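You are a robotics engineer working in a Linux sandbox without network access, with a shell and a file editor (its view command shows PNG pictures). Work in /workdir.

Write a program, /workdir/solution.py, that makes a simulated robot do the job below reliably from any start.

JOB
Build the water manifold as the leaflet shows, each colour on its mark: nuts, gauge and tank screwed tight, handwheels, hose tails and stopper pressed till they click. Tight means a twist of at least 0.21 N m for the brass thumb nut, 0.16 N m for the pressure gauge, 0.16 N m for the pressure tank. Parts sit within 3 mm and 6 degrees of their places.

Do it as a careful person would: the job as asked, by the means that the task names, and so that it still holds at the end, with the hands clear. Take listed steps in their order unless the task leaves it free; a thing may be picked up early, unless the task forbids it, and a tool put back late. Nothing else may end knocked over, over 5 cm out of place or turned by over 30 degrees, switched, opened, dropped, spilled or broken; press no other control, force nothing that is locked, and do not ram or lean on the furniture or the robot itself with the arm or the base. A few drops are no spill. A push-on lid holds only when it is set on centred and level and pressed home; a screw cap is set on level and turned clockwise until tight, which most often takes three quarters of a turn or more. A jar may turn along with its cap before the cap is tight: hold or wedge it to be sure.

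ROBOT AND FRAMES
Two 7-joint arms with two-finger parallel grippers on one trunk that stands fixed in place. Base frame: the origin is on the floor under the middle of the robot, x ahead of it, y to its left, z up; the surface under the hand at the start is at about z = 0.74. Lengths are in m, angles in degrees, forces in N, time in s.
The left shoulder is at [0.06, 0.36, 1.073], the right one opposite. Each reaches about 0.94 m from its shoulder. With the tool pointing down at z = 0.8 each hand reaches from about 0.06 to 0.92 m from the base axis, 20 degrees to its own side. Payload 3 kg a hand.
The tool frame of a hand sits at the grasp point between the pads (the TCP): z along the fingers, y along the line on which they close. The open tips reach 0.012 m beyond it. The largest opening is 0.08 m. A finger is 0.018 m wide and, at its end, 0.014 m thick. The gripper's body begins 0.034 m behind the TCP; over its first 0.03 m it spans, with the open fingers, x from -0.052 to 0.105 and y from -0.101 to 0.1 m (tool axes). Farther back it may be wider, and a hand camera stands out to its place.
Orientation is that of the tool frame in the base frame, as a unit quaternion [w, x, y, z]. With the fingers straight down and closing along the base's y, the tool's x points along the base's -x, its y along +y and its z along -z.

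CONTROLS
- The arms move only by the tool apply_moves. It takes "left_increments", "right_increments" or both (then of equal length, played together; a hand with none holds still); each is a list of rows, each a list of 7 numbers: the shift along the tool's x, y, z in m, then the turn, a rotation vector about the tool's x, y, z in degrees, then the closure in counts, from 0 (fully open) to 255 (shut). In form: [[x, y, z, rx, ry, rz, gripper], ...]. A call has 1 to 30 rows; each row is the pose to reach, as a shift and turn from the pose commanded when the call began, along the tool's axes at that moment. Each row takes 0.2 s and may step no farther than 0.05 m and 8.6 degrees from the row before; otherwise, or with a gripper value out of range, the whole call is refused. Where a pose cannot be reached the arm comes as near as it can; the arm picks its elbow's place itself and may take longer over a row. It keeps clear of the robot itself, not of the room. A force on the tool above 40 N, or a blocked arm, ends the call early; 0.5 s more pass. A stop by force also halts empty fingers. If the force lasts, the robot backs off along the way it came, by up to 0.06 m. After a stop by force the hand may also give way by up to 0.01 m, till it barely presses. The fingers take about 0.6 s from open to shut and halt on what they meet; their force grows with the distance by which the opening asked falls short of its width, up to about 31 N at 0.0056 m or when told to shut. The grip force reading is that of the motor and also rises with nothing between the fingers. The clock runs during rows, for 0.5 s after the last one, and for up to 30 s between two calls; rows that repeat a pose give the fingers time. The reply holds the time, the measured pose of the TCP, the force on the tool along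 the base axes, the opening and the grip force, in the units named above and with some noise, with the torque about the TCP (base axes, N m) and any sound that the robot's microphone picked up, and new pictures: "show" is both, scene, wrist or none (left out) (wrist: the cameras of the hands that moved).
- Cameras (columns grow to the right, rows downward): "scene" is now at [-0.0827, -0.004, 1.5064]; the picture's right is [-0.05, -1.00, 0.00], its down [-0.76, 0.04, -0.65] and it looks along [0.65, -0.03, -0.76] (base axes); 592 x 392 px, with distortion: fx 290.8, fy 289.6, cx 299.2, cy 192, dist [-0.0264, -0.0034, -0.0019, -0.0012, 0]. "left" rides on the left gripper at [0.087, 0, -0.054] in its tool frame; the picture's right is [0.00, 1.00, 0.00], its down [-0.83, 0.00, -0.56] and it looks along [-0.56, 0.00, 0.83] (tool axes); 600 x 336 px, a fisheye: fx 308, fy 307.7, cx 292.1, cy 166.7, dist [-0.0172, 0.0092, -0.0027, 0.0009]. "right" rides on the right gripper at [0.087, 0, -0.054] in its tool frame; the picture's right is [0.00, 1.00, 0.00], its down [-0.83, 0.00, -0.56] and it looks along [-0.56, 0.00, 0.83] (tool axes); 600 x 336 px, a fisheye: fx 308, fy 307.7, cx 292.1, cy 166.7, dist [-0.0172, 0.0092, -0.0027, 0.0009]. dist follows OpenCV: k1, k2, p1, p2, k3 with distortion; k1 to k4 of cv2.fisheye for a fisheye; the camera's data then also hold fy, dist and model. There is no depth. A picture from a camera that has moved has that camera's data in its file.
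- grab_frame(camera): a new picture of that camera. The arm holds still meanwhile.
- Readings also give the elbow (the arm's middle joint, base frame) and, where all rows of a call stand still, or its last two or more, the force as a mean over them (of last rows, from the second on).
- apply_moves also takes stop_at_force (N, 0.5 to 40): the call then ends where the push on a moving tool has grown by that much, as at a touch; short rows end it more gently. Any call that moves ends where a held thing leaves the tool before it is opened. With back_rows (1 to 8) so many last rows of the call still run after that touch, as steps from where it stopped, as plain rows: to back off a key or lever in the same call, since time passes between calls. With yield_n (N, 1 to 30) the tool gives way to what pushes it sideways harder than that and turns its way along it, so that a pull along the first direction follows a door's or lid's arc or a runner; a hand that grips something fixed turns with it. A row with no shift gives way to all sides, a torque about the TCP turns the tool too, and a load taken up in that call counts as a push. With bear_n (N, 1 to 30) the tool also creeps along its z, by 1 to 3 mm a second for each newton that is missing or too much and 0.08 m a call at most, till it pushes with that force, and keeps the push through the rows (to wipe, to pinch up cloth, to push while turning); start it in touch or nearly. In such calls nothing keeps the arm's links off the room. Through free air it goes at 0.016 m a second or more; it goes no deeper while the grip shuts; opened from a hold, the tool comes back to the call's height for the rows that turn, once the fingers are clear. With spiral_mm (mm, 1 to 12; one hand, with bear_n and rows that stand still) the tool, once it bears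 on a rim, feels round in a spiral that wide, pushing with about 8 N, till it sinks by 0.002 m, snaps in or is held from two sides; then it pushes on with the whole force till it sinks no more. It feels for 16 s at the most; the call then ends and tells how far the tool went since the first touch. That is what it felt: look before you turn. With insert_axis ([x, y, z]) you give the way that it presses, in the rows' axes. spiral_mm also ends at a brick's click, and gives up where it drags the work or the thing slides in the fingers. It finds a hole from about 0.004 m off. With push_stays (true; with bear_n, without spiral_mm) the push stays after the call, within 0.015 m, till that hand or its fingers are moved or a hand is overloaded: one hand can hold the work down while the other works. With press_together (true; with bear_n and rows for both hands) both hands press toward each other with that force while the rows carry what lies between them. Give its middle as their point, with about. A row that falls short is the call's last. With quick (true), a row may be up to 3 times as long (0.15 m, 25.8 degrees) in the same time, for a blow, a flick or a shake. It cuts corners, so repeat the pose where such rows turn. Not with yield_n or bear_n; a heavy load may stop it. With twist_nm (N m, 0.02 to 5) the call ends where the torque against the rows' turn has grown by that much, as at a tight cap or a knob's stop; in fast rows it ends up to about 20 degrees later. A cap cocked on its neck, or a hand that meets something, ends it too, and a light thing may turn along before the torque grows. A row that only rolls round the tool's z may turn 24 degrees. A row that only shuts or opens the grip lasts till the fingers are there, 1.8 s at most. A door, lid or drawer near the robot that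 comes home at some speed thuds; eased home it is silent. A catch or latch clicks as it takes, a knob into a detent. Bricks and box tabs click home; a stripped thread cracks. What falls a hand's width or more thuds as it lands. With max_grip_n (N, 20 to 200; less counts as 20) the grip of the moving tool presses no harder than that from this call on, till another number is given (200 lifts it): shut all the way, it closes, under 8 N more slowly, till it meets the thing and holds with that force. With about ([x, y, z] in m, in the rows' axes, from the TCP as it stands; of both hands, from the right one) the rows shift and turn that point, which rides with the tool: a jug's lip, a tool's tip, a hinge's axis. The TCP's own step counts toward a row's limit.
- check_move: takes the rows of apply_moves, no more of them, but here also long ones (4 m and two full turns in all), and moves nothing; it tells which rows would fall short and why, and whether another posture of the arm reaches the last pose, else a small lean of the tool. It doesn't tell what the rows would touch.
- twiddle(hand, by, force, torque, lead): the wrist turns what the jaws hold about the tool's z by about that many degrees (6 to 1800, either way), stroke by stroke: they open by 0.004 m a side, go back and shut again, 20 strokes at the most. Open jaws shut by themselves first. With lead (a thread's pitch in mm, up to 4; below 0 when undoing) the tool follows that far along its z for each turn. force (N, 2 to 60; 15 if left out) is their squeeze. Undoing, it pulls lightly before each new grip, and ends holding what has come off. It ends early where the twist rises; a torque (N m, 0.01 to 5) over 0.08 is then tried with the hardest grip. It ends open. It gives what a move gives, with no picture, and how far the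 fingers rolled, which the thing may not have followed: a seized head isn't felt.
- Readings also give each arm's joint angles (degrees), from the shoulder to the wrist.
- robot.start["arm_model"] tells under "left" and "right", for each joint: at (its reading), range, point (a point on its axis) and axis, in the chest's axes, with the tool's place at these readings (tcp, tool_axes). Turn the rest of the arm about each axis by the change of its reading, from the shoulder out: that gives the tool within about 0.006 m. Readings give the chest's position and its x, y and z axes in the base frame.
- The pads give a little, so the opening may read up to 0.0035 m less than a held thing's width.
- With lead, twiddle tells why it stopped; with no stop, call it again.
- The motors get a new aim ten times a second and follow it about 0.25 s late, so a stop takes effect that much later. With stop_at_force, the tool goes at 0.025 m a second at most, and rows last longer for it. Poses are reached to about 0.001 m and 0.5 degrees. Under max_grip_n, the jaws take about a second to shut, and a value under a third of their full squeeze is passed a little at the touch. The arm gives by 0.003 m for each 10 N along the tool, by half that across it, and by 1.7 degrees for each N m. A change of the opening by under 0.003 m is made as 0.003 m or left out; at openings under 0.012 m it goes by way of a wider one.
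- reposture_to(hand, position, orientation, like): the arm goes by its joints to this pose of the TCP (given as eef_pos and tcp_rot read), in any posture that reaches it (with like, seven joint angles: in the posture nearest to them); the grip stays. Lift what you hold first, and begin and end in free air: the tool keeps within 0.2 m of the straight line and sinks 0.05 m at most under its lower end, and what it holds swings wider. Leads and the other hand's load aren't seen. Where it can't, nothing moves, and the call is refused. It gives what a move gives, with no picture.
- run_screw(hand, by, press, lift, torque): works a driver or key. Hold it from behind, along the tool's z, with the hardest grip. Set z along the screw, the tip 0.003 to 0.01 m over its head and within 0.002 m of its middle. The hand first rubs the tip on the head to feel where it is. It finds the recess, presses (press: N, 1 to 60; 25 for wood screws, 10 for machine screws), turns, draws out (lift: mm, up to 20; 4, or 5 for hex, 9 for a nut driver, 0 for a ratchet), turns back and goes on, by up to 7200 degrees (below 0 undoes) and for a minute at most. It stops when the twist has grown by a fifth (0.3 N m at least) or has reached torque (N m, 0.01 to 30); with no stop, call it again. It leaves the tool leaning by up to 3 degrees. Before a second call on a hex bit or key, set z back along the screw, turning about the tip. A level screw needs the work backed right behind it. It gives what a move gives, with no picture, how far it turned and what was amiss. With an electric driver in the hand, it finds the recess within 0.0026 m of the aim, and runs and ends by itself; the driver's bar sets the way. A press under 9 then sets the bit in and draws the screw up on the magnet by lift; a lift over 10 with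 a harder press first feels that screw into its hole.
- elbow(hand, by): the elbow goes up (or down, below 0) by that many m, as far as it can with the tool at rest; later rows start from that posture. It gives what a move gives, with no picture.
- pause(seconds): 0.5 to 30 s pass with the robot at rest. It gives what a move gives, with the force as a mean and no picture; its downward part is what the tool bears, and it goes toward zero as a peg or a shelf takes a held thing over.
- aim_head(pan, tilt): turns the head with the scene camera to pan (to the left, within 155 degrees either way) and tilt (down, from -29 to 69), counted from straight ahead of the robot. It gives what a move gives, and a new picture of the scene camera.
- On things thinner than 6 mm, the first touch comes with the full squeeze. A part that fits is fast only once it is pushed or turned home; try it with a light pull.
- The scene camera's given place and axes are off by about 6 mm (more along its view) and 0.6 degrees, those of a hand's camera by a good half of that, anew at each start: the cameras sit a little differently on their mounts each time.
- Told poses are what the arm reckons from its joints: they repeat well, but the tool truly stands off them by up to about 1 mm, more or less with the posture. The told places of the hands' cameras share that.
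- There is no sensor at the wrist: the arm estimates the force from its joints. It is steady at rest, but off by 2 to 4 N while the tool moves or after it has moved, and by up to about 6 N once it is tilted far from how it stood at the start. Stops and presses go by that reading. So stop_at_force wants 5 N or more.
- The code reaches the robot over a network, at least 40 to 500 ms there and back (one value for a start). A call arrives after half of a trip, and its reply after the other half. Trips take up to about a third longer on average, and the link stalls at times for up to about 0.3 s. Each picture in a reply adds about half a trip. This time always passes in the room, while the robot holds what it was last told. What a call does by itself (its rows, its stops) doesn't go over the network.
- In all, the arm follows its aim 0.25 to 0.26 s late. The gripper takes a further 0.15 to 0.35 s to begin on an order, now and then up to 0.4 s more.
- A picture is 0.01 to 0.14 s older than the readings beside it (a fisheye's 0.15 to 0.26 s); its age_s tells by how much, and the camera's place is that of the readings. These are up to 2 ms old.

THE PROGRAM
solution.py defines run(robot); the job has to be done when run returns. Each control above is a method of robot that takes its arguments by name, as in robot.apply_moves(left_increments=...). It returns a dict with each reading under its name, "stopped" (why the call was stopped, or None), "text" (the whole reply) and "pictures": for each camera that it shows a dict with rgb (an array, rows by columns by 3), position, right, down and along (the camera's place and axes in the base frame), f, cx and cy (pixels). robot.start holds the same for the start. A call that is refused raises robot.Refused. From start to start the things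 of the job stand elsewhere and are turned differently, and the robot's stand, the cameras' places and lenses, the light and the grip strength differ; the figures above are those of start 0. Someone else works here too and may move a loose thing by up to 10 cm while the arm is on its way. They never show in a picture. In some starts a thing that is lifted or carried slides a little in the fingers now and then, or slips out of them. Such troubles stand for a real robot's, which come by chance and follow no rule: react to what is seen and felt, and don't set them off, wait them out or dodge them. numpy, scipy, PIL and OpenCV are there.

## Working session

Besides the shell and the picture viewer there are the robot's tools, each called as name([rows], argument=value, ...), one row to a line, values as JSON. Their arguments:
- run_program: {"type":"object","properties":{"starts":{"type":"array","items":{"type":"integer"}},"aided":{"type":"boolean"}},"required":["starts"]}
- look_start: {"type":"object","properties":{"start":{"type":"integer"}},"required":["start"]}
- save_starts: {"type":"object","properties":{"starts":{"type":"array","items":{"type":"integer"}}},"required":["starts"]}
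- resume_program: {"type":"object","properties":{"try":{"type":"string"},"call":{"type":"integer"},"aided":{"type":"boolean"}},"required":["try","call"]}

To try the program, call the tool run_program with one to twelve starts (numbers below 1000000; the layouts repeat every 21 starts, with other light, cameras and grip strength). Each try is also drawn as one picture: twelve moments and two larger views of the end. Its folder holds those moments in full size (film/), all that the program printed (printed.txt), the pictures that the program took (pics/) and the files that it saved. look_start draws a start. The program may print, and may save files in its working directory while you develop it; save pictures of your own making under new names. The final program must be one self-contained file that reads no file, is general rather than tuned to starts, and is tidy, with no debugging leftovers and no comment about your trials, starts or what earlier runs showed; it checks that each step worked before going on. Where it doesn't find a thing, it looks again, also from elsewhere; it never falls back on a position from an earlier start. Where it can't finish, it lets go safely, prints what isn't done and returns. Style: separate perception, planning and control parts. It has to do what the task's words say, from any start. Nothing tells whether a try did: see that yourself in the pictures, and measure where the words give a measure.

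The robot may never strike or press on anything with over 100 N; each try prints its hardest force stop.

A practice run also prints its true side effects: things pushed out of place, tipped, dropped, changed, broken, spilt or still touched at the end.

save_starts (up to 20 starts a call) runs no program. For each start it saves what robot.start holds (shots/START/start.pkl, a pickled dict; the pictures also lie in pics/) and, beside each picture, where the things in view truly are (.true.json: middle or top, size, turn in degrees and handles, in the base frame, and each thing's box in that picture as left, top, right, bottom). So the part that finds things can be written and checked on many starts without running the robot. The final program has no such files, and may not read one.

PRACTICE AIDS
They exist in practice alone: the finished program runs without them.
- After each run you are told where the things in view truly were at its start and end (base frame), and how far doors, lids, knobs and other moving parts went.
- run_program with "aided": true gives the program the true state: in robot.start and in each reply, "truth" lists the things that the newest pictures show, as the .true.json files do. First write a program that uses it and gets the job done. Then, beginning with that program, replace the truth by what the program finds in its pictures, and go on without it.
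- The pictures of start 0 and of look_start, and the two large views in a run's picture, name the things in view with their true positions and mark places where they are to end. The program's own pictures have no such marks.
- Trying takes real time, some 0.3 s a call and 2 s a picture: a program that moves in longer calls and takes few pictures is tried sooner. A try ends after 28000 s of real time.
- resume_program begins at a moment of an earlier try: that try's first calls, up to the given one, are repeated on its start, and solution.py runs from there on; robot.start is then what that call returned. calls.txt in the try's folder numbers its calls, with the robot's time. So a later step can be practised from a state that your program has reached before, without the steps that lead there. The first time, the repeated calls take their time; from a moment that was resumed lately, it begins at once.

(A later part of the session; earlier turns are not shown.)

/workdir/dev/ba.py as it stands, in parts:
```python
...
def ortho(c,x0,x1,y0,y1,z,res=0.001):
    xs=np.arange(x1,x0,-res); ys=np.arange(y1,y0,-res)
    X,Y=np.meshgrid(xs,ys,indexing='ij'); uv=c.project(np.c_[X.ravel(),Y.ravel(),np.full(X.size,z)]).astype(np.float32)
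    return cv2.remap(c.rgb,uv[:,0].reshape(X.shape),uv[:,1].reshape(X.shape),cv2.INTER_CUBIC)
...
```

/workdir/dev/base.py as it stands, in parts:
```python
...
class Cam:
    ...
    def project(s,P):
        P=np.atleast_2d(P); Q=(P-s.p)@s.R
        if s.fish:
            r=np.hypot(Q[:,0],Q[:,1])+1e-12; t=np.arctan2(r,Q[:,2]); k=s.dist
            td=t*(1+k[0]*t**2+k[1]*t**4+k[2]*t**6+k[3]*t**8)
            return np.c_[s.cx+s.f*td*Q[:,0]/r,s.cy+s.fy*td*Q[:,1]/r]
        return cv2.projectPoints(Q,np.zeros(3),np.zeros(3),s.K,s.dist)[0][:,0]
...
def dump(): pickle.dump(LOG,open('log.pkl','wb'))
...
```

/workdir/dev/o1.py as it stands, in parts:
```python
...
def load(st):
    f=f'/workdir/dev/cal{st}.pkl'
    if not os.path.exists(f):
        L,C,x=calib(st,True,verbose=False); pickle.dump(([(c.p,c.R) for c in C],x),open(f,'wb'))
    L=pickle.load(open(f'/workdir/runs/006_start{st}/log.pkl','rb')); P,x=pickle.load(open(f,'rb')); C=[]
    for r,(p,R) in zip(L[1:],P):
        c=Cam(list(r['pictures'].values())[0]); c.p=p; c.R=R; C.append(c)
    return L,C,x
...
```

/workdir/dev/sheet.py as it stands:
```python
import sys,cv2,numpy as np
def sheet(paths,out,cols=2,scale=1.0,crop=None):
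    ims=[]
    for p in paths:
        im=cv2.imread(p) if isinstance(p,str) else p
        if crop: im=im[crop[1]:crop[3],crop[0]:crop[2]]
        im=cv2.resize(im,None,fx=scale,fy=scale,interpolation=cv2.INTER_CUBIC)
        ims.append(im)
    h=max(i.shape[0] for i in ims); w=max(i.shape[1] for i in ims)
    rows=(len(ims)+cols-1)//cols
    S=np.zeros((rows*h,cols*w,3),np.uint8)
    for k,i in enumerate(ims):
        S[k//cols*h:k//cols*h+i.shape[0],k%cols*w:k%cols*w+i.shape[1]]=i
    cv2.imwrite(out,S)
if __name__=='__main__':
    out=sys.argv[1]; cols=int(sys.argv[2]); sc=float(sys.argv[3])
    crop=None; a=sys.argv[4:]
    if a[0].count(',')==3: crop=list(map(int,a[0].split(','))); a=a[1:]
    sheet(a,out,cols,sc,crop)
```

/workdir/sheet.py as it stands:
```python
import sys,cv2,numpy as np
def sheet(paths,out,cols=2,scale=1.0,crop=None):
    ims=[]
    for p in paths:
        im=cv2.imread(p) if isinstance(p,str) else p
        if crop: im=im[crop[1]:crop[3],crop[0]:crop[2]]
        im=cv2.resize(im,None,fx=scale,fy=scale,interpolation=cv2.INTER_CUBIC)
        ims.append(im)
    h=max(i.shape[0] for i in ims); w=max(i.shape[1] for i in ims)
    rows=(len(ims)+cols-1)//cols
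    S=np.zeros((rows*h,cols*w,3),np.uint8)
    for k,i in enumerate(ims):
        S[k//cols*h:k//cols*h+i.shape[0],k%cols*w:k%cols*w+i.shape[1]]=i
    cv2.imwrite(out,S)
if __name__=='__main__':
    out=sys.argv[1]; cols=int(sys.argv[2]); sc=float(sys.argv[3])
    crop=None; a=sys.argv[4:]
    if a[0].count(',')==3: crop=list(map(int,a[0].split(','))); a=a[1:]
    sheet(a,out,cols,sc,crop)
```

View /workdir/v/a.png

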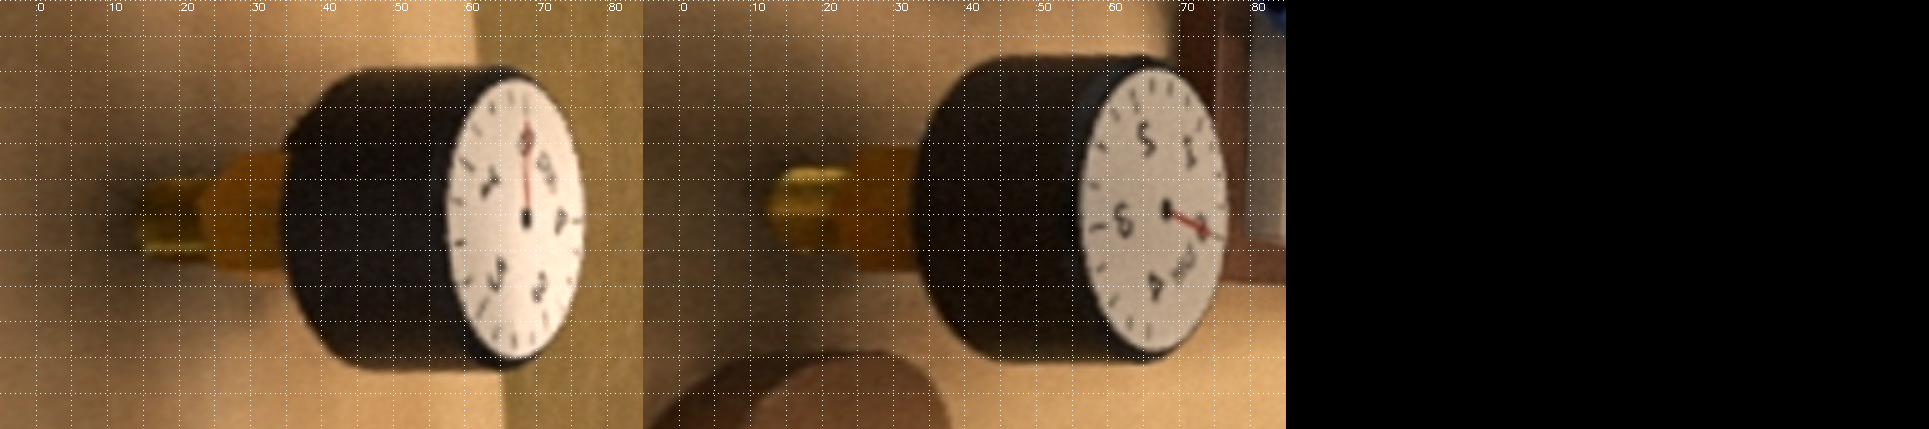

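```bash
cd /workdir
python3 - <<'E'
import pickle
L=pickle.load(open('runs/006_start0/log.pkl','rb'))
print(L[0]['arm_model'])
r=L[2]
print({k:v for k,v in r.items() if k not in('pictures','truth','text')})
print({k:v for k,v in r['pictures']['right'].items() if k!='rgb'})
print(r['text'][:1500])
E
grep -h -i "check_move" -r runs/*/calls.txt | head -3; grep -n "check_move" dev/*.py | head
```

```text
{'left': {'at': [2.18, -17.61, 3.25, 135.07, 1.13, 62.52, 4.72], 'range': [[-164.0, 164.0], [-99.0, 99.0], [-164.0, 164.0], [6.0, 174.0], [-164.0, 164.0], [-33.0, 179.0], [-209.0, 119.0]], 'point': [[0.06, 0.36, 0.0], [0.06, 0.36, 0.0], [-0.0355, 0.3636, 0.3012], [0.0427, 0.356, 0.3261], [0.42, 0.3229, 0.2221], [0.42, 0.3229, 0.2221], [0.5077, 0.3156, 0.1151]], 'axis': [[0.0, 0.0, -1.0], [0.038, 0.9993, 0.0], [0.3024, -0.0115, -0.9531], [0.0919, 0.9956, 0.0171], [-0.8841, 0.0737, 0.4615], [0.0829, 0.9966, -0.0004], [0.0001, 0.0003, 1.0]], 'slides': [False, False, False, False, False, False, False], 'tcp': [0.5077, 0.3156, 0.0151], 'tool_axes': [[-1.0, 0.0005, 0.0001], [0.0005, 1.0, -0.0003], [-0.0001, -0.0003, -1.0]]}, 'right': {'at': [18.07, -2.87, 5.34, 125.5, 0.17, 57.41, 23.31], 'range': [[-164.0, 164.0], [-99.0, 99.0], [-164.0, 164.0], [6.0, 174.0], [-164.0, 164.0], [-33.0, 179.0], [-209.0, 119.0]], 'point': [[0.06, -0.36, 0.0], [0.06, -0.36, 0.0], [0.045, -0.3649, 0.3156], [0.1206, -0.3322, 0.3197], [0.4584, -0.1866, 0.182], [0.4584, -0.1866, 0.182], [0.5392, -0.152, 0.0749]], 'axis': [[0.0, 0.0, 1.0], [-0.3102, 0.9507, 0.0], [-0.0476, -0.0155, 0.9987], [-0.3973, 0.9177, -0.0047], [0.7737, 0.3322, -0.5395], [-0.3958, 0.9183, -0.0022], [0.0, -0.0024, -1.0]], 'slides': [False, False, False, False, False, False, False], 'tcp': [0.5392, -0.1523, -0.0251], 'tool_axes': [[-1.0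, -0.0001, 0.0], [-0.0001, 1.0, -0.0024], [0.0, -0.0024, -1.0]]}}
{'stopped': None, 'time_s': 6.8, 'left_eef_pos': [0.3801, 0.4197, 1.0797], 'left_tcp_rot': [0.0, 0.0, 1.0, 0.0], 'left_wrist_force': [-0.3, 1.0, 0.7], 'left_mean force': [-0.19, 1.08, 0.57], 'left_wrist_torque': [-0.09, -0.11, 0.02], 'left_finger_gap': 0.0799, 'left_gripper_force': 0.0, 'left_joint angles': [-4.2, -41.7, -5.7, 155.0, -4.1, 66.6, -6.9], 'left_elbow': [-0.0891, 0.3571, 1.3639], 'right_eef_pos': [0.5452, -0.0886, 0.9609], 'right_tcp_rot': [0.002, -0.644, 0.765, 0.0], 'right_wrist_force': [-1.0, 1.7, 0.2], 'right_mean force': [-1.36, 1.4, 0.04], 'right_wrist_torque': [-0.35, 0.01, 0.11], 'right_finger_gap': 0.0799, 'right_gripper_force': 0.0, 'right_joint angles': [15.2, 9.4, 14.3, 124.4, -3.2, 46.3, -48.7], 'right_elbow': [0.1801, -0.3061, 1.3721], "right joints allow a turn about the tool's z of": [170.0, -160.0], 'chest position': [0.0003, 0.0001, 1.0731], 'chest axes': [[1.0, 0.0, -0.0001], [0.0, 1.0, 0.0], [0.0001, 0.0, 1.0]], 'head pan, tilt': [-2.8, 49.5], 'tag': 'cal'}
{'position': array([ 0.5297, -0.1744,  1.0135]), 'right': array([-0.9854,  0.17  , -0.0044]), 'down': array([0.1379, 0.8137, 0.5646]), 'along': array([ 0.0996,  0.5558, -0.8253]), 'f': 308.0, 'cx': 292.1, 'cy': 166.7, 'fy': 307.7, 'dist': array([-0.0172,  0.0092, -0.0027,  0.0009]), 'model': 'fisheye', 'age_s': 0.25}
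time_s: 6.8
left_eef_pos: [0.3801, 0.4197, 1.0797]
left_tcp_rot: [0.0, 0.0, 1.0, 0.0]
left_wrist_force: [-0.3, 1.0, 0.7]
left_mean force: [-0.19, 1.08, 0.57]
left_wrist_torque: [-0.09, -0.11, 0.02]
left_finger_gap: 0.0799
left_gripper_force: 0.0
left_joint angles: [-4.2, -41.7, -5.7, 155.0, -4.1, 66.6, -6.9]
left_elbow: [-0.0891, 0.3571, 1.3639]
right_eef_pos: [0.5452, -0.0886, 0.9609]
right_tcp_rot: [0.002, -0.644, 0.765, 0.0]
right_wrist_force: [-1.0, 1.7, 0.2]
right_mean force: [-1.36, 1.4, 0.04]
right_wrist_torque: [-0.35, 0.01, 0.11]
right_finger_gap: 0.0799
right_gripper_force: 0.0
right_joint angles: [15.2, 9.4, 14.3, 124.4, -3.2, 46.3, -48.7]
right_elbow: [0.1801, -0.3061, 1.3721]
right joints allow a turn about the tool's z of: [170.0, -160.0]
chest position: [0.0003, 0.0001, 1.0731]
chest axes: [[1.0, 0.0, -0.0001], [0.0, 1.0, 0.0], [0.0001, 0.0, 1.0]]
head pan, tilt: [-2.8, 49.5]
```

```bash
mkdir -p /workdir/dev/src && cd /workdir/dev/src && cat > 00_head.py <<'E'
"""Builds the water manifold with two arms and their wrist cameras.

The file has five parts: geometry, the shapes of the kit, perception, planning and control.
Lengths are in metres and angles in degrees unless a name says otherwise.
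"""
import itertools
from dataclasses import dataclass, field, replace
from functools import cached_property

import cv2
import numpy as np
from scipy.ndimage import map_coordinates
from scipy.optimize import least_squares
from scipy.spatial.transform import Rotation
from scipy.special import expit

MM = 0.001
SIDES = ("left", "right")
E
cat > 10_geometry.py <<'E'


# ======================================================================================
# Geometry
# ======================================================================================

AHEAD, LEFT, UP = np.eye(3)


def norm(vectors):
    return np.linalg.norm(vectors, axis=-1)


def unit(vectors):
    vectors = np.asarray(vectors, float)
    return vectors / (norm(vectors)[..., None] + 1e-12)


def wrap(degrees):
    return (degrees + 180) % 360 - 180


def angle_between(a, b):
    return np.degrees(np.arccos(np.clip(np.dot(unit(a), unit(b)), -1, 1)))


def heading(vector):
    return np.degrees(np.arctan2(vector[..., 1], vector[..., 0]))


def spun(rotation_vector):
    return Rotation.from_rotvec(rotation_vector).as_matrix()


def turn(axis, degrees):
    return spun(unit(axis) * np.radians(degrees))


def swing(a, b):
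    """The shortest rotation that takes direction a to direction b."""
    axis = np.cross(a, b)
    if norm(axis) < 1e-9:
        axis = np.cross(a, LEFT if abs(a[1]) < 0.9 else AHEAD)
    return turn(axis, angle_between(a, b))


def axes_from(z, y):
    """Axes with the given z, and a y as near to the given one as can be."""
    z = unit(z)
    x = unit(np.cross(y, z))
    return np.column_stack([x, np.cross(z, x), z])


def tool_axes(spin=0.0, pointing=-UP):
    """Axes of a tool that points down, is spun about the vertical and then swung to `pointing`."""
    return swing(-UP, pointing) @ turn(UP, spin) @ np.diag([-1.0, 1, -1])


def spin_of(axes):
    return heading(-swing(axes[:, 2], -UP) @ axes[:, 0])


class Pose:
    """A position p and axes R (as columns)."""

    def __init__(self, p=(0, 0, 0), R=np.eye(3)):
        self.p, self.R = np.array(p, float), np.array(R, float)
        self.x, self.y, self.z = self.R.T

    def __matmul__(self, other):
        return Pose(self.p + self.R @ other.p, self.R @ other.R)

    def inverse(self):
        return Pose(-self.p @ self.R, self.R.T)

    def apply(self, points):
        return np.asarray(points) @ self.R.T + self.p

    def local(self, points):
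        return (np.asarray(points) - self.p) @ self.R

    def shifted(self, vector):
        return Pose(self.p + vector, self.R)

    def turned(self, rotation, about=None):
        about = self.p if about is None else about
        return Pose(about + rotation @ (self.p - about), rotation @ self.R)


def flat_pose(position, yaw):
    return Pose(position, turn(UP, yaw))


class Chain:
    """Kinematics of one arm, from the model that the robot gives."""

    LIMIT_MARGINS = np.radians([5, 5, 5, 23, 12, 6, 12])

    def __init__(self, model, chest):
        self.rest = np.radians(model["at"])
        self.limits = np.radians(model["range"])
        self.points = chest.apply(model["point"])
        self.axes = unit(np.array(model["axis"]) @ chest.R.T)
        self.tool = chest @ Pose(model["tcp"], np.transpose(model["tool_axes"]))
        self.shoulder = self.points[0]

    def forward(self, joints):
        """Tool position, tool axes, joint axes and joint points for rows of joint angles (rad)."""
        R, t = np.tile(np.eye(3), (len(joints), 1, 1)), np.zeros((len(joints), 3))
        axes, points = [], []
        for axis, point, change in zip(self.axes, self.points, (joints - self.rest).T):
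            axes.append(R @ axis)
            points.append(R @ point + t)
            Q = spun(axes[-1] * change[:, None])
            R, t = Q @ R, np.einsum("nij,nj->ni", Q, t - points[-1]) + points[-1]
        return R @ self.tool.p + t, R @ self.tool.R, np.stack(axes, 1), np.stack(points, 1)

    def solve(self, poses):
        """Elbow-up joint angles for each pose, and whether they lie safely within the limits."""
        goal_p, goal_R = np.array([pose.p for pose in poses]), np.array([pose.R for pose in poses])
        joints, free = np.tile(self.rest, (len(poses), 1)), [0, 1, 3, 4, 5]
        joints[:, 2] = 0
        joints[:, 0] = self.axes[0, 2] * np.radians(heading(goal_p - 0.2 * goal_R[..., 2] - self.shoulder))
        for _ in range(14):
            p, R, axes, points = self.forward(joints)
            miss = np.hstack([goal_p - p, 0.2 * (goal_R[..., 2] - R[..., 2])])
            J = np.concatenate([np.cross(axes, p[:, None] - points), 0.2 * np.cross(axes, R[:, None, :, 2])], 2)[:, free]
            step = np.linalg.solve(J @ J.transpose(0, 2, 1) + 2e-4 * np.eye(5), J @ miss[..., None])[..., 0]
            joints[:, free] += step / np.maximum(1, 2 * np.abs(step).max(1, keepdims=True))
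        roll = np.arctan2((np.cross(R[..., 0], goal_R[..., 0]) * axes[:, 6]).sum(1), (R[..., 0] * goal_R[..., 0]).sum(1))
        middle = self.limits[6].mean()
        joints[:, 6] = middle + np.radians(wrap(np.degrees(joints[:, 6] + roll - middle)))
        inside = (joints > self.limits[:, 0] + self.LIMIT_MARGINS) & (joints < self.limits[:, 1] - self.LIMIT_MARGINS)
        return joints, inside.all(1) & (norm(miss) < 3 * MM)

    def spin_change(self, start, goal):
        """The tool's spin between two postures, the way round that the wrist's range allows."""
        _, R, axes, _ = self.forward(np.array([start, goal]))
        senses = np.array([axes[0, 0, 2], -axes[0, 6] @ R[0, :, 2]])
        rough = np.degrees(senses @ (goal - start)[[0, 6]])
        return rough + wrap(spin_of(R[1]) - spin_of(R[0]) - rough)

    def deflection(self, joints, offsets):
        """How far small offsets of the joints carry the tool from its told pose."""
        _, _, axes, points = self.forward(joints[None])
        return Pose(offsets @ np.cross(points[0], axes[0]), spun(offsets @ axes[0]))
E
cat > /workdir/dev/t_ik.py <<'E'
import glob,pickle,time
for f in ('00_head','10_geometry'): exec(open(f'/workdir/dev/src/{f}.py').read())
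for st in (0,9,13):
    L=pickle.load(open(f'/workdir/runs/006_start{st}/log.pkl','rb'))
    chest=Pose(L[0]['chest position'],np.transpose(L[0]['chest axes']))
    for side in SIDES:
        ch=Chain(L[0]['arm_model'][side],chest)
        rs=[r for r in L[1:] if side in r['pictures']]
        ps=[Pose(r[side+'_eef_pos'],Rotation.from_quat(r[side+'_tcp_rot'],scalar_first=True).as_matrix()) for r in rs]
        t=time.time(); q,ok=ch.solve(ps); t=time.time()-t
        if st==9:
          for r,a,o in zip(rs,q,ok): print(side,np.degrees(a).round(0),r[side+'_joint angles'],o)
        print(t,ok,[round(ch.spin_change(q[i],q[i+1])) for i in range(4)])
# reach
for d in np.arange(0.7,0.86,0.02):
    q,ok=ch.solve([Pose([0.06+d,-0.36,z],tool_axes()) for z in (0.76,0.83,0.9)]); print(d.round(2),ok,np.degrees(q[:,3]).round())
E
cd /workdir && python3 dev/t_ik.py
```

```text
0.006241321563720703 [ True  True  True  True  True  True  True  True  True] [-80, 160, -80, 0]
0.005979061126708984 [ True  True  True  True  True  True  True  True  True] [80, -160, 80, 0]
left [49. 35.  0. 82.  0. 63. 49.] [34.0, 36.1, 19.2, 82.2, -12.5, 63.7, 55.3] True
left [ 40.  35.   0.  85.   0.  60. -40.] [17.1, 38.3, 30.1, 84.6, -20.5, 62.5, -28.7] True
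left [ 42.  38.   0.  77.  10.  60. 117.] [37.5, 38.2, 5.6, 76.9, 5.8, 59.8, 119.1] False
left [37. 67.  0. 29. 17. 97. 57.] [32.5, 68.5, 14.7, 27.8, 3.8, 97.0, 60.0] True
left [44. 37.  0. 83. 17. 79. 37.] [27.3, 38.5, 21.4, 83.6, 4.5, 77.5, 44.6] True
left [ 22.  16.   0. 115.   9.  72.  17.] [8.2, 16.5, 14.6, 115.2, 5.4, 71.9, 20.2] True
left [ 21.  22.   0. 108.   4.  60.  18.] [9.2, 22.0, 12.2, 108.0, -1.2, 59.8, 21.5] True
left [19. 30.  0. 95.  0. 55. 19.] [10.4, 30.1, 9.8, 95.4, -5.8, 55.3, 22.2] True
left [35. 60.  0. 44. -0. 76. 35.] [30.8, 60.0, 10.1, 43.9, -9.3, 76.7, 38.0] True
0.0066335201263427734 [ True  True False  True  True  True  True  True  True] [-80, 160, -60, -21]
right [ 21.  -0.   0. 134.   0.  46.  21.] [11.1, -0.1, 10.2, 133.6, 0.0, 46.5, 21.2] True
right [ 11.   9.   0. 125.  -0.  46. -69.] [3.0, 8.8, 8.1, 124.9, -1.7, 46.6, -67.8] True
right [ 14.   9.   0. 121.  13.  50.  86.] [14.4, 8.7, -0.2, 120.8, 13.1, 50.5, 86.0] True
right [12. 31.  0. 94.  5. 80. 10.] [7.0, 30.7, 6.3, 93.6, 2.4, 80.3, 12.2] True
right [ 15.   8.   0. 127.   7.  70.  11.] [7.0, 8.0, 7.8, 126.6, 5.6, 70.0, 11.8] True
right [-14.  13.   0. 120.  -6.  72. -11.] [-8.4, 12.6, -6.1, 120.0, -5.1, 71.9, -12.1] True
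right [-13.  18.   0. 114.  -3.  58. -12.] [-8.8, 17.9, -4.9, 113.6, -0.8, 58.3, -13.0] True
right [-12.  26.   0. 102.  -0.  52. -12.] [-8.9, 26.1, -3.5, 101.7, 1.9, 52.3, -13.4] True
right [  9.  27.   0. 101.  -0.  53.   9.] [7.4, 26.6, 1.8, 100.8, -1.1, 52.7, 9.6] True
0.00640869140625 [ True  True  True  True  True  True  True  True  True] [80, -160, 80, 0]
0.006605863571166992 [ True  True False  True  True  True  True  True  True] [-80, 160, -80, 0]
0.0063054561614990234 [ True  True  True  True  True  True  True  True  True] [80, -160, 80, 0]
0.7 [ True  True  True] [88. 90. 90.]
0.72 [ True  True  True] [81. 84. 84.]
0.74 [ True  True  True] [74. 77. 77.]
0.76 [ True  True  True] [65. 68. 68.]
0.78 [ True  True  True] [54. 58. 58.]
0.8 [False  True  True] [28. 42. 42.]
0.82 [False False False] [21. 18. 18.]
0.84 [False False False] [14. 10.  5.]
0.86 [False False False] [13.  9.  5.]
```

```bash
cd /workdir && sed -i 's/\[5, 5, 5, 23, 12, 6, 12\]/[5, 5, 5, 23, 12, 6, 18]/' dev/src/10_geometry.py && python3 - <<'E'
import sys; sys.path.insert(0,'/workdir/dev')
from o1 import *
from m1 import tri
from sheet import sheet
L,C,x=load(0)
t=[0.745,0.06,0.79]
for k in (8,17): print(C[k].project(t))
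for k in (8,17):
    o=ortho(C[k],0.70,0.80,0.0,0.1,0.790,0.0005); g=o.min(2); m=(g>0.8*np.percentile(g,95)).astype(np.uint8)
    n,lab,s,cen=cv2.connectedComponentsWithStats(m); print([(0.8-c[1]*.0005,0.1-c[0]*.0005,a[2:]) for c,a in zip(cen,s) if a[4]>1000])
E
cat > dev/e1.py <<'E'

import pickle
LOG=[]
def say(*a):
    with open('log.txt','a') as f: print(*a,file=f)
SKIP=('left_','right_','time_s','chest','head pan','left joints allow','right joints allow','stops so far')
class X:
    def __init__(s,robot):
        s.robot=robot; s.r=robot.start; s.grip={k:0 for k in SIDES}
        chest=Pose(s.r['chest position'],np.transpose(s.r['chest axes']))
        s.ch={k:Chain(s.r['arm_model'][k],chest) for k in SIDES}
    def pose(s,k): return Pose(s.r[k+'_eef_pos'],Rotation.from_quat(s.r[k+'_tcp_rot'],scalar_first=True).as_matrix())
    def call(s,name,k,**a):
        r=getattr(s.robot,name)(**a); s.r=r; LOG.append(r)
        ex=[l for l in r['text'].split('\n') if not l.startswith(SKIP) and not l.startswith('{') ]
        if ex or r['stopped'] or set(a)-{'left_increments','right_increments','show'}:
            say(len(LOG),name,{x:y for x,y in a.items() if 'incr' not in x},'t',r['time_s'],r[k+'_eef_pos'],'spin',round(spin_of(s.pose(k).R)),'gap',r[k+'_finger_gap'],'F',r[k+'_wrist_force'],'T',r[k+'_wrist_torque'],r['stopped'],[e[:600] for e in ex])
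        return r
    def send(s,k,poses,**o):
        while poses:
            c=s.pose(k); rows=[[*map(float,c.local(p.p)),*map(float,np.degrees(Rotation.from_matrix(c.R.T@p.R).as_rotvec())),s.grip[k]] for p in poses[:30]]
            poses=poses[30:]
            r=s.call('apply_moves',k,**{k+'_increments':rows},**({} if poses else o))
            if r['stopped']: break
        return r
    def go(s,k,p=None,spin=None,gap=None,hold=0,step=0.045,pointing=-UP,**o):
        c=s.pose(k); g=Pose(c.p if p is None else p,c.R if spin is None else tool_axes(spin,unit(pointing)))
        if gap is not None: s.grip[k]=int(round(255*(1-gap/0.08)))
        q,ok=s.ch[k].solve([g]); d=s.ch[k].spin_change(np.radians(s.r[k+'_joint angles']),q[0]); s0=spin_of(c.R)
        n=int(max(1,np.ceil(norm(g.p-c.p)/step),np.ceil(np.hypot(d,1.5*angle_between(c.z,g.z))/8)))
        return s.send(k,[Pose(c.p+(g.p-c.p)*t,tool_axes(s0+d*t,unit(c.z+(g.z-c.z)*t))) for t in np.arange(1,n+1)/n]+[g]*hold,**o)
    def over(s,k,p,spin,z=0.90,**o):
        c=s.pose(k); s.go(k,[*c.p[:2],max(z,c.p[2])]); s.go(k,[p[0],p[1],z],spin,**o); s.go(k,p,spin); return s.go(k,p,spin,hold=1,show='wrist')
    def still(s,k,n=2,**o): return s.send(k,[s.pose(k)]*n,**o)
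    def pick(s,k,p,spin,gap):
        s.over(k,np.array(p)+[0,0,0.05],spin,gap=gap); s.go(k,p,spin,step=0.02); s.go(k,p,spin,hold=1,show='wrist')
        s.go(k,gap=0.0,hold=3); say('gripped gap',s.r[k+'_finger_gap'],s.r[k+'_gripper_force'])
        s.go(k,np.array(p)+[0,0,0.03],step=0.015,hold=2,show='wrist'); say('lifted',s.r[k+'_finger_gap'],s.r[k+'_mean force'])
    def park(s,k): s.go(k,s.pose(k).p*[1,1,0]+[0,0,0.98]); s.go(k,[0.38,0.42 if k=='left' else -0.42,1.05],0)
    def truth(s,name,p):
        T=[t for t in s.r.get('truth',[]) if name in t['name'] and norm(np.array(t['centre'])[:2]-np.array(p)[:2])<0.02]; say('   truth',[(t['centre'],t['tilt'],t['yaw'],t['foot_top_z']) for t in T])
def run(robot):
    x=X(robot)
    try: job(x)
    finally: pickle.dump(LOG,open('log.pkl','wb'))
def job(x):
    B=flat_pose([0.556,-0.010,0.799],-90)
    x.park('left')
    say(x.robot.check_move(right_increments=[[0,0,0.1,0,0,0,0],[-0.5,0,0.1,0,0,0,0],[0,0.5,0.1,0,0,0,0]]))
    for k,p,bx,off in (('right',[0.598,-0.28,0.749],-0.026,0),('right',[0.409,-0.304,0.749],-0.078,0.0025),('left',[0.627,0.323,0.749],0.078,0),('left',[0.642,0.422,0.74],0.026,-0.003)):
        if k=='left' and bx==0.078: x.park('right')
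        say('== cartridge',k,off)
        x.pick(k,np.array(p)+[0,0,0.045],90,0.035)
        t=B.apply([bx+off,-0.03,0.045+0.005])
        x.over(k,t,90)
        x.still(k,bear_n=15,spiral_mm=4,show='wrist'); x.truth('cartr',t)
        x.still(k,5,bear_n=28,show='wrist'); x.truth('cartr',t)
        x.go(k,gap=0.03,hold=2); x.go(k,t+[0,0,0.03],90,hold=2,show='wrist'); x.truth('cartr',t)
    k='left'; say('== plate')
    x.pick(k,[0.425,-0.01,0.764],90,0.055)
    t=B.apply([0,-0.03,0.007+0.042]); x.over(k,t,90); x.truth('plate',t)
    x.still(k,bear_n=10,show='wrist'); x.truth('plate',t)
    x.still(k,bear_n=10,spiral_mm=3,show='wrist'); x.truth('plate',t)
    x.go(k,gap=0.05,hold=2); x.go(k,t+[0,0,0.03],90,hold=2,show='wrist'); x.truth('plate',t)
    x.park('left')
    k='right'; say('== nut')
    x.pick(k,[0.621,-0.377,0.749+0.014],0,0.05)
    t=B.apply([0.134,-0.03,0.03+0.014+0.004]); x.over(k,t,0)
    x.still(k,bear_n=8,spiral_mm=3,show='wrist'); x.truth('nut',t)
    for i in range(4):
        r=x.call('twiddle',k,hand=k,by=720,force=20,torque=0.3,lead=1.0)
        x.still(k,show='wrist'); x.truth('nut',t)
        if 'tight' in r['text'] or 'twist' in r['text']: break
    x.grip[k]=100; x.go(k,t+[0,0,0.03],hold=2,show='wrist'); x.truth('nut',t)
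    say('== wheel')
    x.pick(k,[0.448,-0.411,0.749+0.0135],90,0.055)
    t=B.apply([-0.026,-0.03,0.037+0.0135+0.004]); x.over(k,t,90)
    x.still(k,bear_n=8,spiral_mm=3,show='wrist'); x.truth('wheel',t)
    x.still(k,5,bear_n=28,show='wrist'); x.truth('wheel',t)
    x.go(k,gap=0.05,hold=2); x.go(k,t+[0,0,0.03],90,hold=2,show='wrist'); x.truth('wheel',t)
    x.park('right')
    k='left'; say('== gauge')
    x.pick(k,[GX,GY,0.74+0.042],0,0.065)
    t=B.apply([-0.134,0.03,0.042+0.004]); x.over(k,t,0)
    x.still(k,bear_n=8,spiral_mm=3,show='wrist')
    for i in range(4):
        r=x.call('twiddle',k,hand=k,by=720,force=20,torque=0.25,lead=1.0)
        x.still(k,show='wrist')
        if 'tight' in r['text'] or 'twist' in r['text']: break
    x.grip[k]=0; x.go(k,t+[0,0,0.04],hold=2,show='wrist')
E
```

```text
[[446.18323719 195.95240416]]
[[276.34342086 203.62044104]]
[(np.float64(0.7532069905246388), np.float64(0.04851734354473545), array([  200,   201, 35777], dtype=int32)), (np.float64(0.7179770935960592), np.float64(0.06744581280788178), array([  76,   74, 4060], dtype=int32))]
[(np.float64(0.7506734100489216), np.float64(0.050211670410141226), array([  200,   201, 32501], dtype=int32)), (np.float64(0.7825641257225434), np.float64(0.010641076589595372), array([  66,   88, 2768], dtype=int32)), (np.float64(0.7178696424042608), np.float64(0.06800481866599037), array([  75,   73, 3943], dtype=int32))]
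```

```bash
cd /workdir && sed -i 's/GX,GY/0.7175,0.067/' dev/e1.py && cat dev/src/00_head.py dev/src/10_geometry.py dev/e1.py > solution.py
```

```text
(no output)
```

run_program(starts=[0], aided=true)

```text
start 0: the program crashed; ended at 14 s after 11 calls; force stops 0; side effects: wm valve0 is still touched; picture: runs/008_start0/film.png
truly, at the start (base frame, m): manifold block middle [0.555, -0.01, 0.789], turned -90.0 degrees; valve cartridge middle [0.598, -0.28, 0.779], turned 15.0 degrees; valve cartridge middle [0.409, -0.304, 0.779], turned -122.0 degrees; valve cartridge middle [0.642, 0.422, 0.77], turned 54.0 degrees; valve cartridge middle [0.627, 0.323, 0.779], turned -98.0 degrees; keeper plate middle [0.425, -0.01, 0.759], turned -90.0 degrees; valve handwheel middle [0.369, -0.058, 0.754], turned -102.0 degrees; hose tail middle [0.669, -0.388, 0.759], turned 22.0 degrees; valve handwheel middle [0.448, -0.411, 0.756], turned 99.0 degrees; hose tail middle [0.535, -0.399, 0.759], turned -41.0 degrees; valve handwheel middle [0.464, 0.31, 0.756], turned 65.0 degrees; hose tail middle [0.58, 0.343, 0.76], turned -170.0 degrees; valve handwheel middle [0.383, 0.368, 0.756], turned -165.0 degrees; blanking stopper middle [0.528, 0.436, 0.749], turned -6.0 degrees; brass thumb nut middle [0.715, 0.392, 0.75], turned 178.0 degrees; brass thumb nut middle [0.621, -0.377, 0.757], turned -169.0 degrees
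truly, at the end (base frame, m): manifold block middle [0.555, -0.01, 0.789], turned -90.0 degrees; valve cartridge middle [0.599, -0.28, 0.809], turned 15.0 degrees; valve cartridge middle [0.409, -0.304, 0.779], turned -122.0 degrees; valve cartridge middle [0.642, 0.422, 0.77], turned 54.0 degrees; valve cartridge middle [0.627, 0.323, 0.779], turned -98.0 degrees; keeper plate middle [0.425, -0.01, 0.759], turned -90.0 degrees; valve handwheel middle [0.369, -0.058, 0.754], turned -102.0 degrees; hose tail middle [0.669, -0.388, 0.759], turned 23.0 degrees; valve handwheel middle [0.448, -0.411, 0.756], turned 99.0 degrees; hose tail middle [0.535, -0.399, 0.759], turned -41.0 degrees; valve handwheel middle [0.464, 0.31, 0.756], turned 65.0 degrees; hose tail middle [0.58, 0.343, 0.76], turned -170.0 degrees; valve handwheel middle [0.383, 0.368, 0.756], turned -165.0 degrees; blanking stopper middle [0.528, 0.436, 0.749], turned -6.0 degrees; brass thumb nut middle [0.715, 0.392, 0.75], turned 178.0 degrees; brass thumb nut middle [0.621, -0.377, 0.757], turned -169.0 degrees
Traceback (most recent call last):
  File "solution.py", line 208, in run
    try: job(x)
         ~~~^^^
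  File "solution.py", line 217, in job
    x.pick(k,np.array(p)+[0,0,0.045],90,0.035)
    ~~~~~~^^^^^^^^^^^^^^^^^^^^^^^^^^^^^^^^^^^^
  File "solution.py", line 202, in pick
    s.go(k,np.array(p)+[0,0,0.03],step=0.015,hold=2,show='wrist'); say('lifted',s.r[k+'_finger_gap'],s.r[k+'_mean force'])
                                                                                                     ~~~^^^^^^^^^^^^^^^^^
KeyError: 'right_mean force'
```

```bash
cd /workdir && cat runs/008_start0/log.txt | cut -c1-1500; sed -i "s/s.r\[k+'_mean force'\]/s.r[k+'_wrist_force']/" dev/e1.py && cat dev/src/00_head.py dev/src/10_geometry.py dev/e1.py > solution.py
```

```text
{'stopped': None, 'text': 'right hand would fall short: row 2, 3 (row 2: the arm is stretched; short by 0.204 m and 0.0 degrees; no clear posture reaches the last pose from here)', 'right hand would fall short': 'row 2, 3 (row 2: the arm is stretched; short by 0.204 m and 0.0 degrees; no clear posture reaches the last pose from here)', 'truth': [{'name': 'manifold block', 'centre': [0.555, -0.01, 0.789], 'size': [0.368, 0.14, 0.08], 'yaw': -90.0, 'tilt': 0, 'foot_top_z': [0.749, 0.829]}, {'name': 'valve cartridge', 'centre': [0.598, -0.28, 0.779], 'size': [0.03, 0.03, 0.061], 'yaw': 15.0, 'tilt': 0, 'foot_top_z': [0.749, 0.81]}, {'name': 'valve cartridge', 'centre': [0.409, -0.304, 0.779], 'size': [0.03, 0.03, 0.061], 'yaw': -122.0, 'tilt': 0, 'foot_top_z': [0.749, 0.81]}, {'name': 'valve cartridge', 'centre': [0.642, 0.422, 0.77], 'size': [0.03, 0.03, 0.061], 'yaw': 54.0, 'tilt': 0, 'foot_top_z': [0.74, 0.801]}, {'name': 'valve cartridge', 'centre': [0.627, 0.323, 0.779], 'size': [0.03, 0.03, 0.061], 'yaw': -98.0, 'tilt': 0, 'foot_top_z': [0.749, 0.81]}, {'name': 'keeper plate', 'centre': [0.425, -0.01, 0.759],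 'size': [0.298, 0.032, 0.005], 'yaw': -90.0, 'tilt': 0, 'foot_top_z': [0.757, 0.762]}, {'name': 'valve handwheel', 'centre': [0.369, -0.058, 0.754], 'size': [0.034, 0.034, 0.015], 'yaw': -102.0, 'tilt': 39, 'foot_top_z': [0.735, 0.773]}, {'name': 'hose tail', 'centre': [0.669, -0.388, 0.759], 'size': [0.021, 0.021, 0.062], 'yaw': 22.0, 'tilt': 89, 'foot_top_z': [0.746
== cartridge right 0
gripped gap 0.0113 30.6
```

run_program(starts=[0], aided=true)

```text
start 0: the program ran to its end; ended at 331 s after 144 calls; force stops 3, the hardest at 40 N; side effects: none; picture: runs/009_start0/film.png
truly, at the start (base frame, m): manifold block middle [0.555, -0.01, 0.789], turned -90.0 degrees; valve cartridge middle [0.598, -0.28, 0.779], turned 15.0 degrees; valve cartridge middle [0.409, -0.304, 0.779], turned -122.0 degrees; valve cartridge middle [0.642, 0.422, 0.77], turned 54.0 degrees; valve cartridge middle [0.627, 0.323, 0.779], turned -98.0 degrees; keeper plate middle [0.425, -0.01, 0.759], turned -90.0 degrees; valve handwheel middle [0.369, -0.058, 0.754], turned -102.0 degrees; hose tail middle [0.669, -0.388, 0.759], turned 22.0 degrees; valve handwheel middle [0.448, -0.411, 0.756], turned 99.0 degrees; hose tail middle [0.535, -0.399, 0.759], turned -41.0 degrees; valve handwheel middle [0.464, 0.31, 0.756], turned 65.0 degrees; hose tail middle [0.58, 0.343, 0.76], turned -170.0 degrees; valve handwheel middle [0.383, 0.368, 0.756], turned -165.0 degrees; blanking stopper middle [0.528, 0.436, 0.749], turned -6.0 degrees; brass thumb nut middle [0.715, 0.392, 0.75], turned 178.0 degrees; brass thumb nut middle [0.621, -0.377, 0.757], turned -169.0 degrees
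truly, at the end (base frame, m): manifold block middle [0.625, 0.008, 0.789], turned -82.0 degrees; valve cartridge middle [0.593, 0.03, 0.805], turned 23.0 degrees; valve cartridge middle [0.587, 0.082, 0.805], turned -116.0 degrees; valve cartridge middle [0.6, -0.022, 0.805], turned 71.0 degrees; valve cartridge middle [0.607, -0.073, 0.805], turned -93.0 degrees; keeper plate middle [0.388, 0.001, 0.742], turned 101.0 degrees; valve handwheel middle [0.374, -0.133, 0.757], turned 89.0 degrees; hose tail middle [0.755, -0.364, 0.759], turned 19.0 degrees; valve handwheel middle [0.535, -0.403, 0.756], turned 103.0 degrees; hose tail middle [0.5, -0.136, 0.76], turned 75.0 degrees; valve handwheel middle [0.5, 0.318, 0.756], turned 69.0 degrees; hose tail middle [0.613, 0.358, 0.76], turned -166.0 degrees; valve handwheel middle [0.415, 0.37, 0.756], turned -160.0 degrees; blanking stopper middle [0.528, 0.443, 0.749], turned 3.0 degrees; brass thumb nut middle [0.745, 0.409, 0.75], turned 160.0 degrees; brass thumb nut middle [0.706, -0.356, 0.757], turned -165.0 degrees
```

```bash
cd /workdir; tail -n +2 runs/009_start0/log.txt | cut -c1-620
```

```text
== cartridge right 0
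gripped gap 0.0113 31.0
lifted 0.0113 [-1.2, -1.1, 0.0]
15 apply_moves {'bear_n': 15, 'spiral_mm': 4, 'show': 'wrist'} t 40.2 [0.5266, 0.0152, 0.8201] spin 91 gap 0.0113 F [-3.1, 1.4, 10.6] T [-0.21, 0.07, -0.06] None ['the right tool went since the first touch: [0.0005, -0.0008, -0.0003]']
   truth [([0.527, 0.017, 0.806], 1, 14.0, [0.775, 0.836])]
16 apply_moves {'bear_n': 28, 'show': 'wrist'} t 41.8 [0.527, 0.0153, 0.8199] spin 91 gap 0.0113 F [-7.1, -3.3, 27.0] T [-0.3, 0.15, -0.04] None []
   truth [([0.527, 0.017, 0.805], 0, 14.0, [0.775, 0.836])]
   truth [([0.527, 0.016, 0.805], 0, 12.0, [0.775, 0.836])]
== cartridge right 0.0025
gripped gap 0.0113 31.0
lifted 0.0113 [-2.4, -0.4, -1.9]
31 apply_moves {'bear_n': 15, 'spiral_mm': 4, 'show': 'wrist'} t 69.1 [0.5266, 0.0687, 0.8198] spin 90 gap 0.0113 F [-1.1, 0.0, 1.2] T [-0.11, -0.12, -0.07] stopped in row 2 (right hand): it sank and bears again, or is held from two sides; the commanded pose is now the measured one ['the right tool went since the first touch: [0.0004, 0.003, -0.0238]', 'stopped in row 2 (right hand): it sank and bears again, or is held from two sides; the commanded pose is now the measured one']
   truth [([0.527, 0.069, 0.806], 0, -123.0, [0.775, 0.836])]
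32 apply_moves {'bear_n': 28, 'show': 'wrist'} t 70.7 [0.5274, 0.0689, 0.8197] spin 90 gap 0.0113 F [-10.2, -8.9, 27.9] T [-0.18, 0.04, -0.03] None []
   truth [([0.528, 0.07, 0.805], 0, -123.0, [0.775, 0.836])]
33 apply_moves {} t 72.7 [0.5283, 0.0692, 0.8189] spin 90 gap 0.0207 F [-1.2, 0.4, 1.0] T [-0.17, -0.14, -0.19] stopped in row 3 (right hand): the force on the tool passed its limit at 40 N (the readings are from after the stop); the commanded pose is now the measured one ['stopped in row 3 (right hand): the force on the tool passed its limit at 40 N (the readings are from after the stop); the commanded pose is now the measured one']
   truth [([0.529, 0.07, 0.805], 0, -124.0, [0.775, 0.836])]
== cartridge left 0
gripped gap 0.0113 30.8
lifted 0.0113 [-0.3, -0.8, -0.9]
49 apply_moves {'bear_n': 15, 'spiral_mm': 4, 'show': 'wrist'} t 99.7 [0.5272, -0.0885, 0.8202] spin 90 gap 0.0113 F [-0.5, -0.6, 1.8] T [-0.14, -0.07, 0.06] stopped in row 2 (left hand): it sank and bears again, or is held from two sides; the commanded pose is now the measured one ['the left tool went since the first touch: [0.0014, -0.0001, -0.0239]', 'stopped in row 2 (left hand): it sank and bears again, or is held from two sides; the commanded pose is now the measured one']
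   truth [([0.527, -0.088, 0.805], 0, -98.0, [0.775, 0.836])]
50 apply_moves {'bear_n': 28, 'show': 'wrist'} t 101.3 [0.5274, -0.0886, 0.8201] spin 90 gap 0.0113 F [-8.8, 6.8, 27.0] T [0.01, 0.04, 0.06] None []
   truth [([0.527, -0.088, 0.805], 0, -98.0, [0.775, 0.836])]
51 apply_moves {} t 102.9 [0.5278, -0.0896, 0.8203] spin 90 gap 0.0198 F [-0.9, 0.2, 1.8] T [-0.08, -0.06, -0.01] stopped in row 2 (left hand): the force on the tool passed its limit at 40 N (the readings are from after the stop); the commanded pose is now the measured one ['stopped in row 2 (left hand): the force on the tool passed its limit at 40 N (the readings are from after the stop); the commanded pose is now the measured one']
   truth [([0.528, -0.088, 0.805], 0, -99.0, [0.775, 0.836])]
== cartridge left -0.003
gripped gap 0.0113 30.9
lifted 0.0113 [-0.2, 0.1, -1.0]
65 apply_moves {'bear_n': 15, 'spiral_mm': 4, 'show': 'wrist'} t 127.1 [0.5273, -0.0358, 0.8195] spin 90 gap 0.0113 F [-0.6, 1.7, 2.6] T [-0.27, -0.02, 0.07] stopped in row 2 (left hand): it sank and bears again, or is held from two sides; the commanded pose is now the measured one ['the left tool went since the first touch: [0.0014, -0.0019, -0.024]', 'stopped in row 2 (left hand): it sank and bears again, or is held from two sides; the commanded pose is now the measured one']
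   truth [([0.527, -0.035, 0.805], 0, 55.0, [0.775, 0.836])]
66 apply_moves {'bear_n': 28, 'show': 'wrist'} t 128.7 [0.5282, -0.0366, 0.8189] spin 90 gap 0.0115 F [-6.8, 5.1, 25.6] T [-0.21, 0.15, 0.07] None []
   truth [([0.528, -0.035, 0.805], 0, 55.0, [0.775, 0.836])]
67 apply_moves {} t 130.6 [0.5307, -0.0364, 0.8192] spin 90 gap 0.0304 F [-1.0, 1.2, 2.0] T [-0.16, -0.07, 0.1] stopped in row 2 (left hand): the force on the tool passed its limit at 40 N (the readings are from after the stop); the commanded pose is now the measured one ['stopped in row 2 (left hand): the force on the tool passed its limit at 40 N (the readings are from after the stop); the commanded pose is now the measured one']
   truth [([0.527, -0.035, 0.805], 0, 56.0, [0.775, 0.836])]
== plate
gripped gap 0.0317 30.9
lifted 0.0317 [0.9, 0.3, -2.6]
78 apply_moves {} t 155.2 [0.425, -0.0093, 0.8346] spin -122 gap 0.0 F [1.3, 0.0, 0.0] T [-0.02, 0.03, 0.05] stopped in row 19 (left hand): the held thing left the tool; the commanded pose is now the measured one ['stopped in row 19 (left hand): the held thing left the tool; the commanded pose is now the measured one']
   truth []
82 apply_moves {'bear_n': 10, 'show': 'wrist'} t 164.7 [0.5254, -0.0098, 0.8419] spin 90 gap 0.0 F [0.3, 1.1, 1.0] T [-0.13, 0.02, 0.16] None []
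   truth []
83 apply_moves {'bear_n': 10, 'spiral_mm': 3, 'show': 'wrist'} t 184.3 [0.5273, -0.0103, 0.8] spin 89 gap 0.0 F [-1.0, 2.6, 9.4] T [-0.09, -0.58, 0.25] None ['the left tool went since the first touch: [0.0004, 0.0, -0.0002]']
   truth []
   truth []
== nut
gripped gap 0.0108 30.8
lifted 0.0108 [0.1, -0.3, -0.5]
100 apply_moves {'bear_n': 8, 'spiral_mm': 3, 'show': 'wrist'} t 222.4 [0.5311, -0.1445, 0.7662] spin 0 gap 0.011 F [-2.2, -1.3, 1.4] T [-0.06, -0.17, 0.15] None ['the right tool went since the first touch: [0.0045, -0.0001, -0.0245]']
   truth []
101 twiddle {'hand': 'right', 'by': 720, 'force': 20, 'torque': 0.3, 'lead': 1.0} t 234.1 [0.5288, -0.1432, 0.7664] spin -15 gap 0.0189 F [-1.2, -2.4, -2.1] T [0.08, -0.22, -0.07] the twist at the wrist rose to the torque asked for ['fingers rolled: 12.0', 'strokes: 2', 'stopped: the twist at the wrist rose to the torque asked for']
   truth []
   truth []
== wheel
gripped gap 0.0 23.0
lifted 0.0 [-2.0, -1.1, -1.3]
116 apply_moves {'bear_n': 8, 'spiral_mm': 3, 'show': 'wrist'} t 274.5 [0.5268, 0.0159, 0.7996] spin 90 gap 0.0 F [-1.0, -2.6, 7.9] T [0.02, -0.56, -0.15] None ['the right tool went since the first touch: [-0.0005, 0.0, -0.0008]']
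   truth []
117 apply_moves {'bear_n': 28, 'show': 'wrist'} t 276.1 [0.5284, 0.0179, 0.7964] spin 89 gap 0.0 F [-7.2, -7.8, 26.1] T [0.64, -1.88, -0.33] None []
   truth []
   truth []
== gauge
gripped gap 0.0 16.1
lifted 0.0 [-0.6, 0.4, -0.6]
134 apply_moves {'bear_n': 8, 'spiral_mm': 3, 'show': 'wrist'} t 317.4 [0.5858, 0.1308, 0.8415] spin 4 gap 0.0 F [-6.0, -1.3, 7.4] T [0.14, -0.12, 0.08] None ['the left tool went since the first touch: [0.0001, 0.0079, 0.0]']
135 twiddle {'hand': 'left', 'by': 720, 'force': 20, 'torque': 0.25, 'lead': 1.0} t 319.6 [0.5848, 0.1319, 0.8415] spin 3 gap 0.0 F [0.2, -0.3, 0.4] T [0.13, -0.15, 0.02] the jaws are shut, and hold nothing ['fingers rolled: 0.0', 'strokes: 0', 'stopped: the jaws are shut, and hold nothing']
137 twiddle {'hand': 'left', 'by': 720, 'force': 20, 'torque': 0.25, 'lead': 1.0} t 322.7 [0.5848, 0.1319, 0.8415] spin 3 gap 0.0 F [0.1, -0.4, 0.2] T [0.13, -0.17, 0.03] the jaws are shut, and hold nothing ['fingers rolled: 0.0', 'strokes: 0', 'stopped: the jaws are shut, and hold nothing']
139 twiddle {'hand': 'left', 'by': 720, 'force': 20, 'torque': 0.25, 'lead': 1.0} t 325.8 [0.5848, 0.1319, 0.8415] spin 3 gap 0.0 F [0.1, -0.4, 0.2] T [0.13, -0.17, 0.04] the jaws are shut, and hold nothing ['fingers rolled: 0.0', 'strokes: 0', 'stopped: the jaws are shut, and hold nothing']
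141 twiddle {'hand': 'left', 'by': 720, 'force': 20, 'torque': 0.25, 'lead': 1.0} t 328.9 [0.5848, 0.1319, 0.8415] spin 3 gap 0.0 F [0.0, -0.4, 0.1] T [0.11, -0.17, 0.03] the jaws are shut, and hold nothing ['fingers rolled: 0.0', 'strokes: 0', 'stopped: the jaws are shut, and hold nothing']
```

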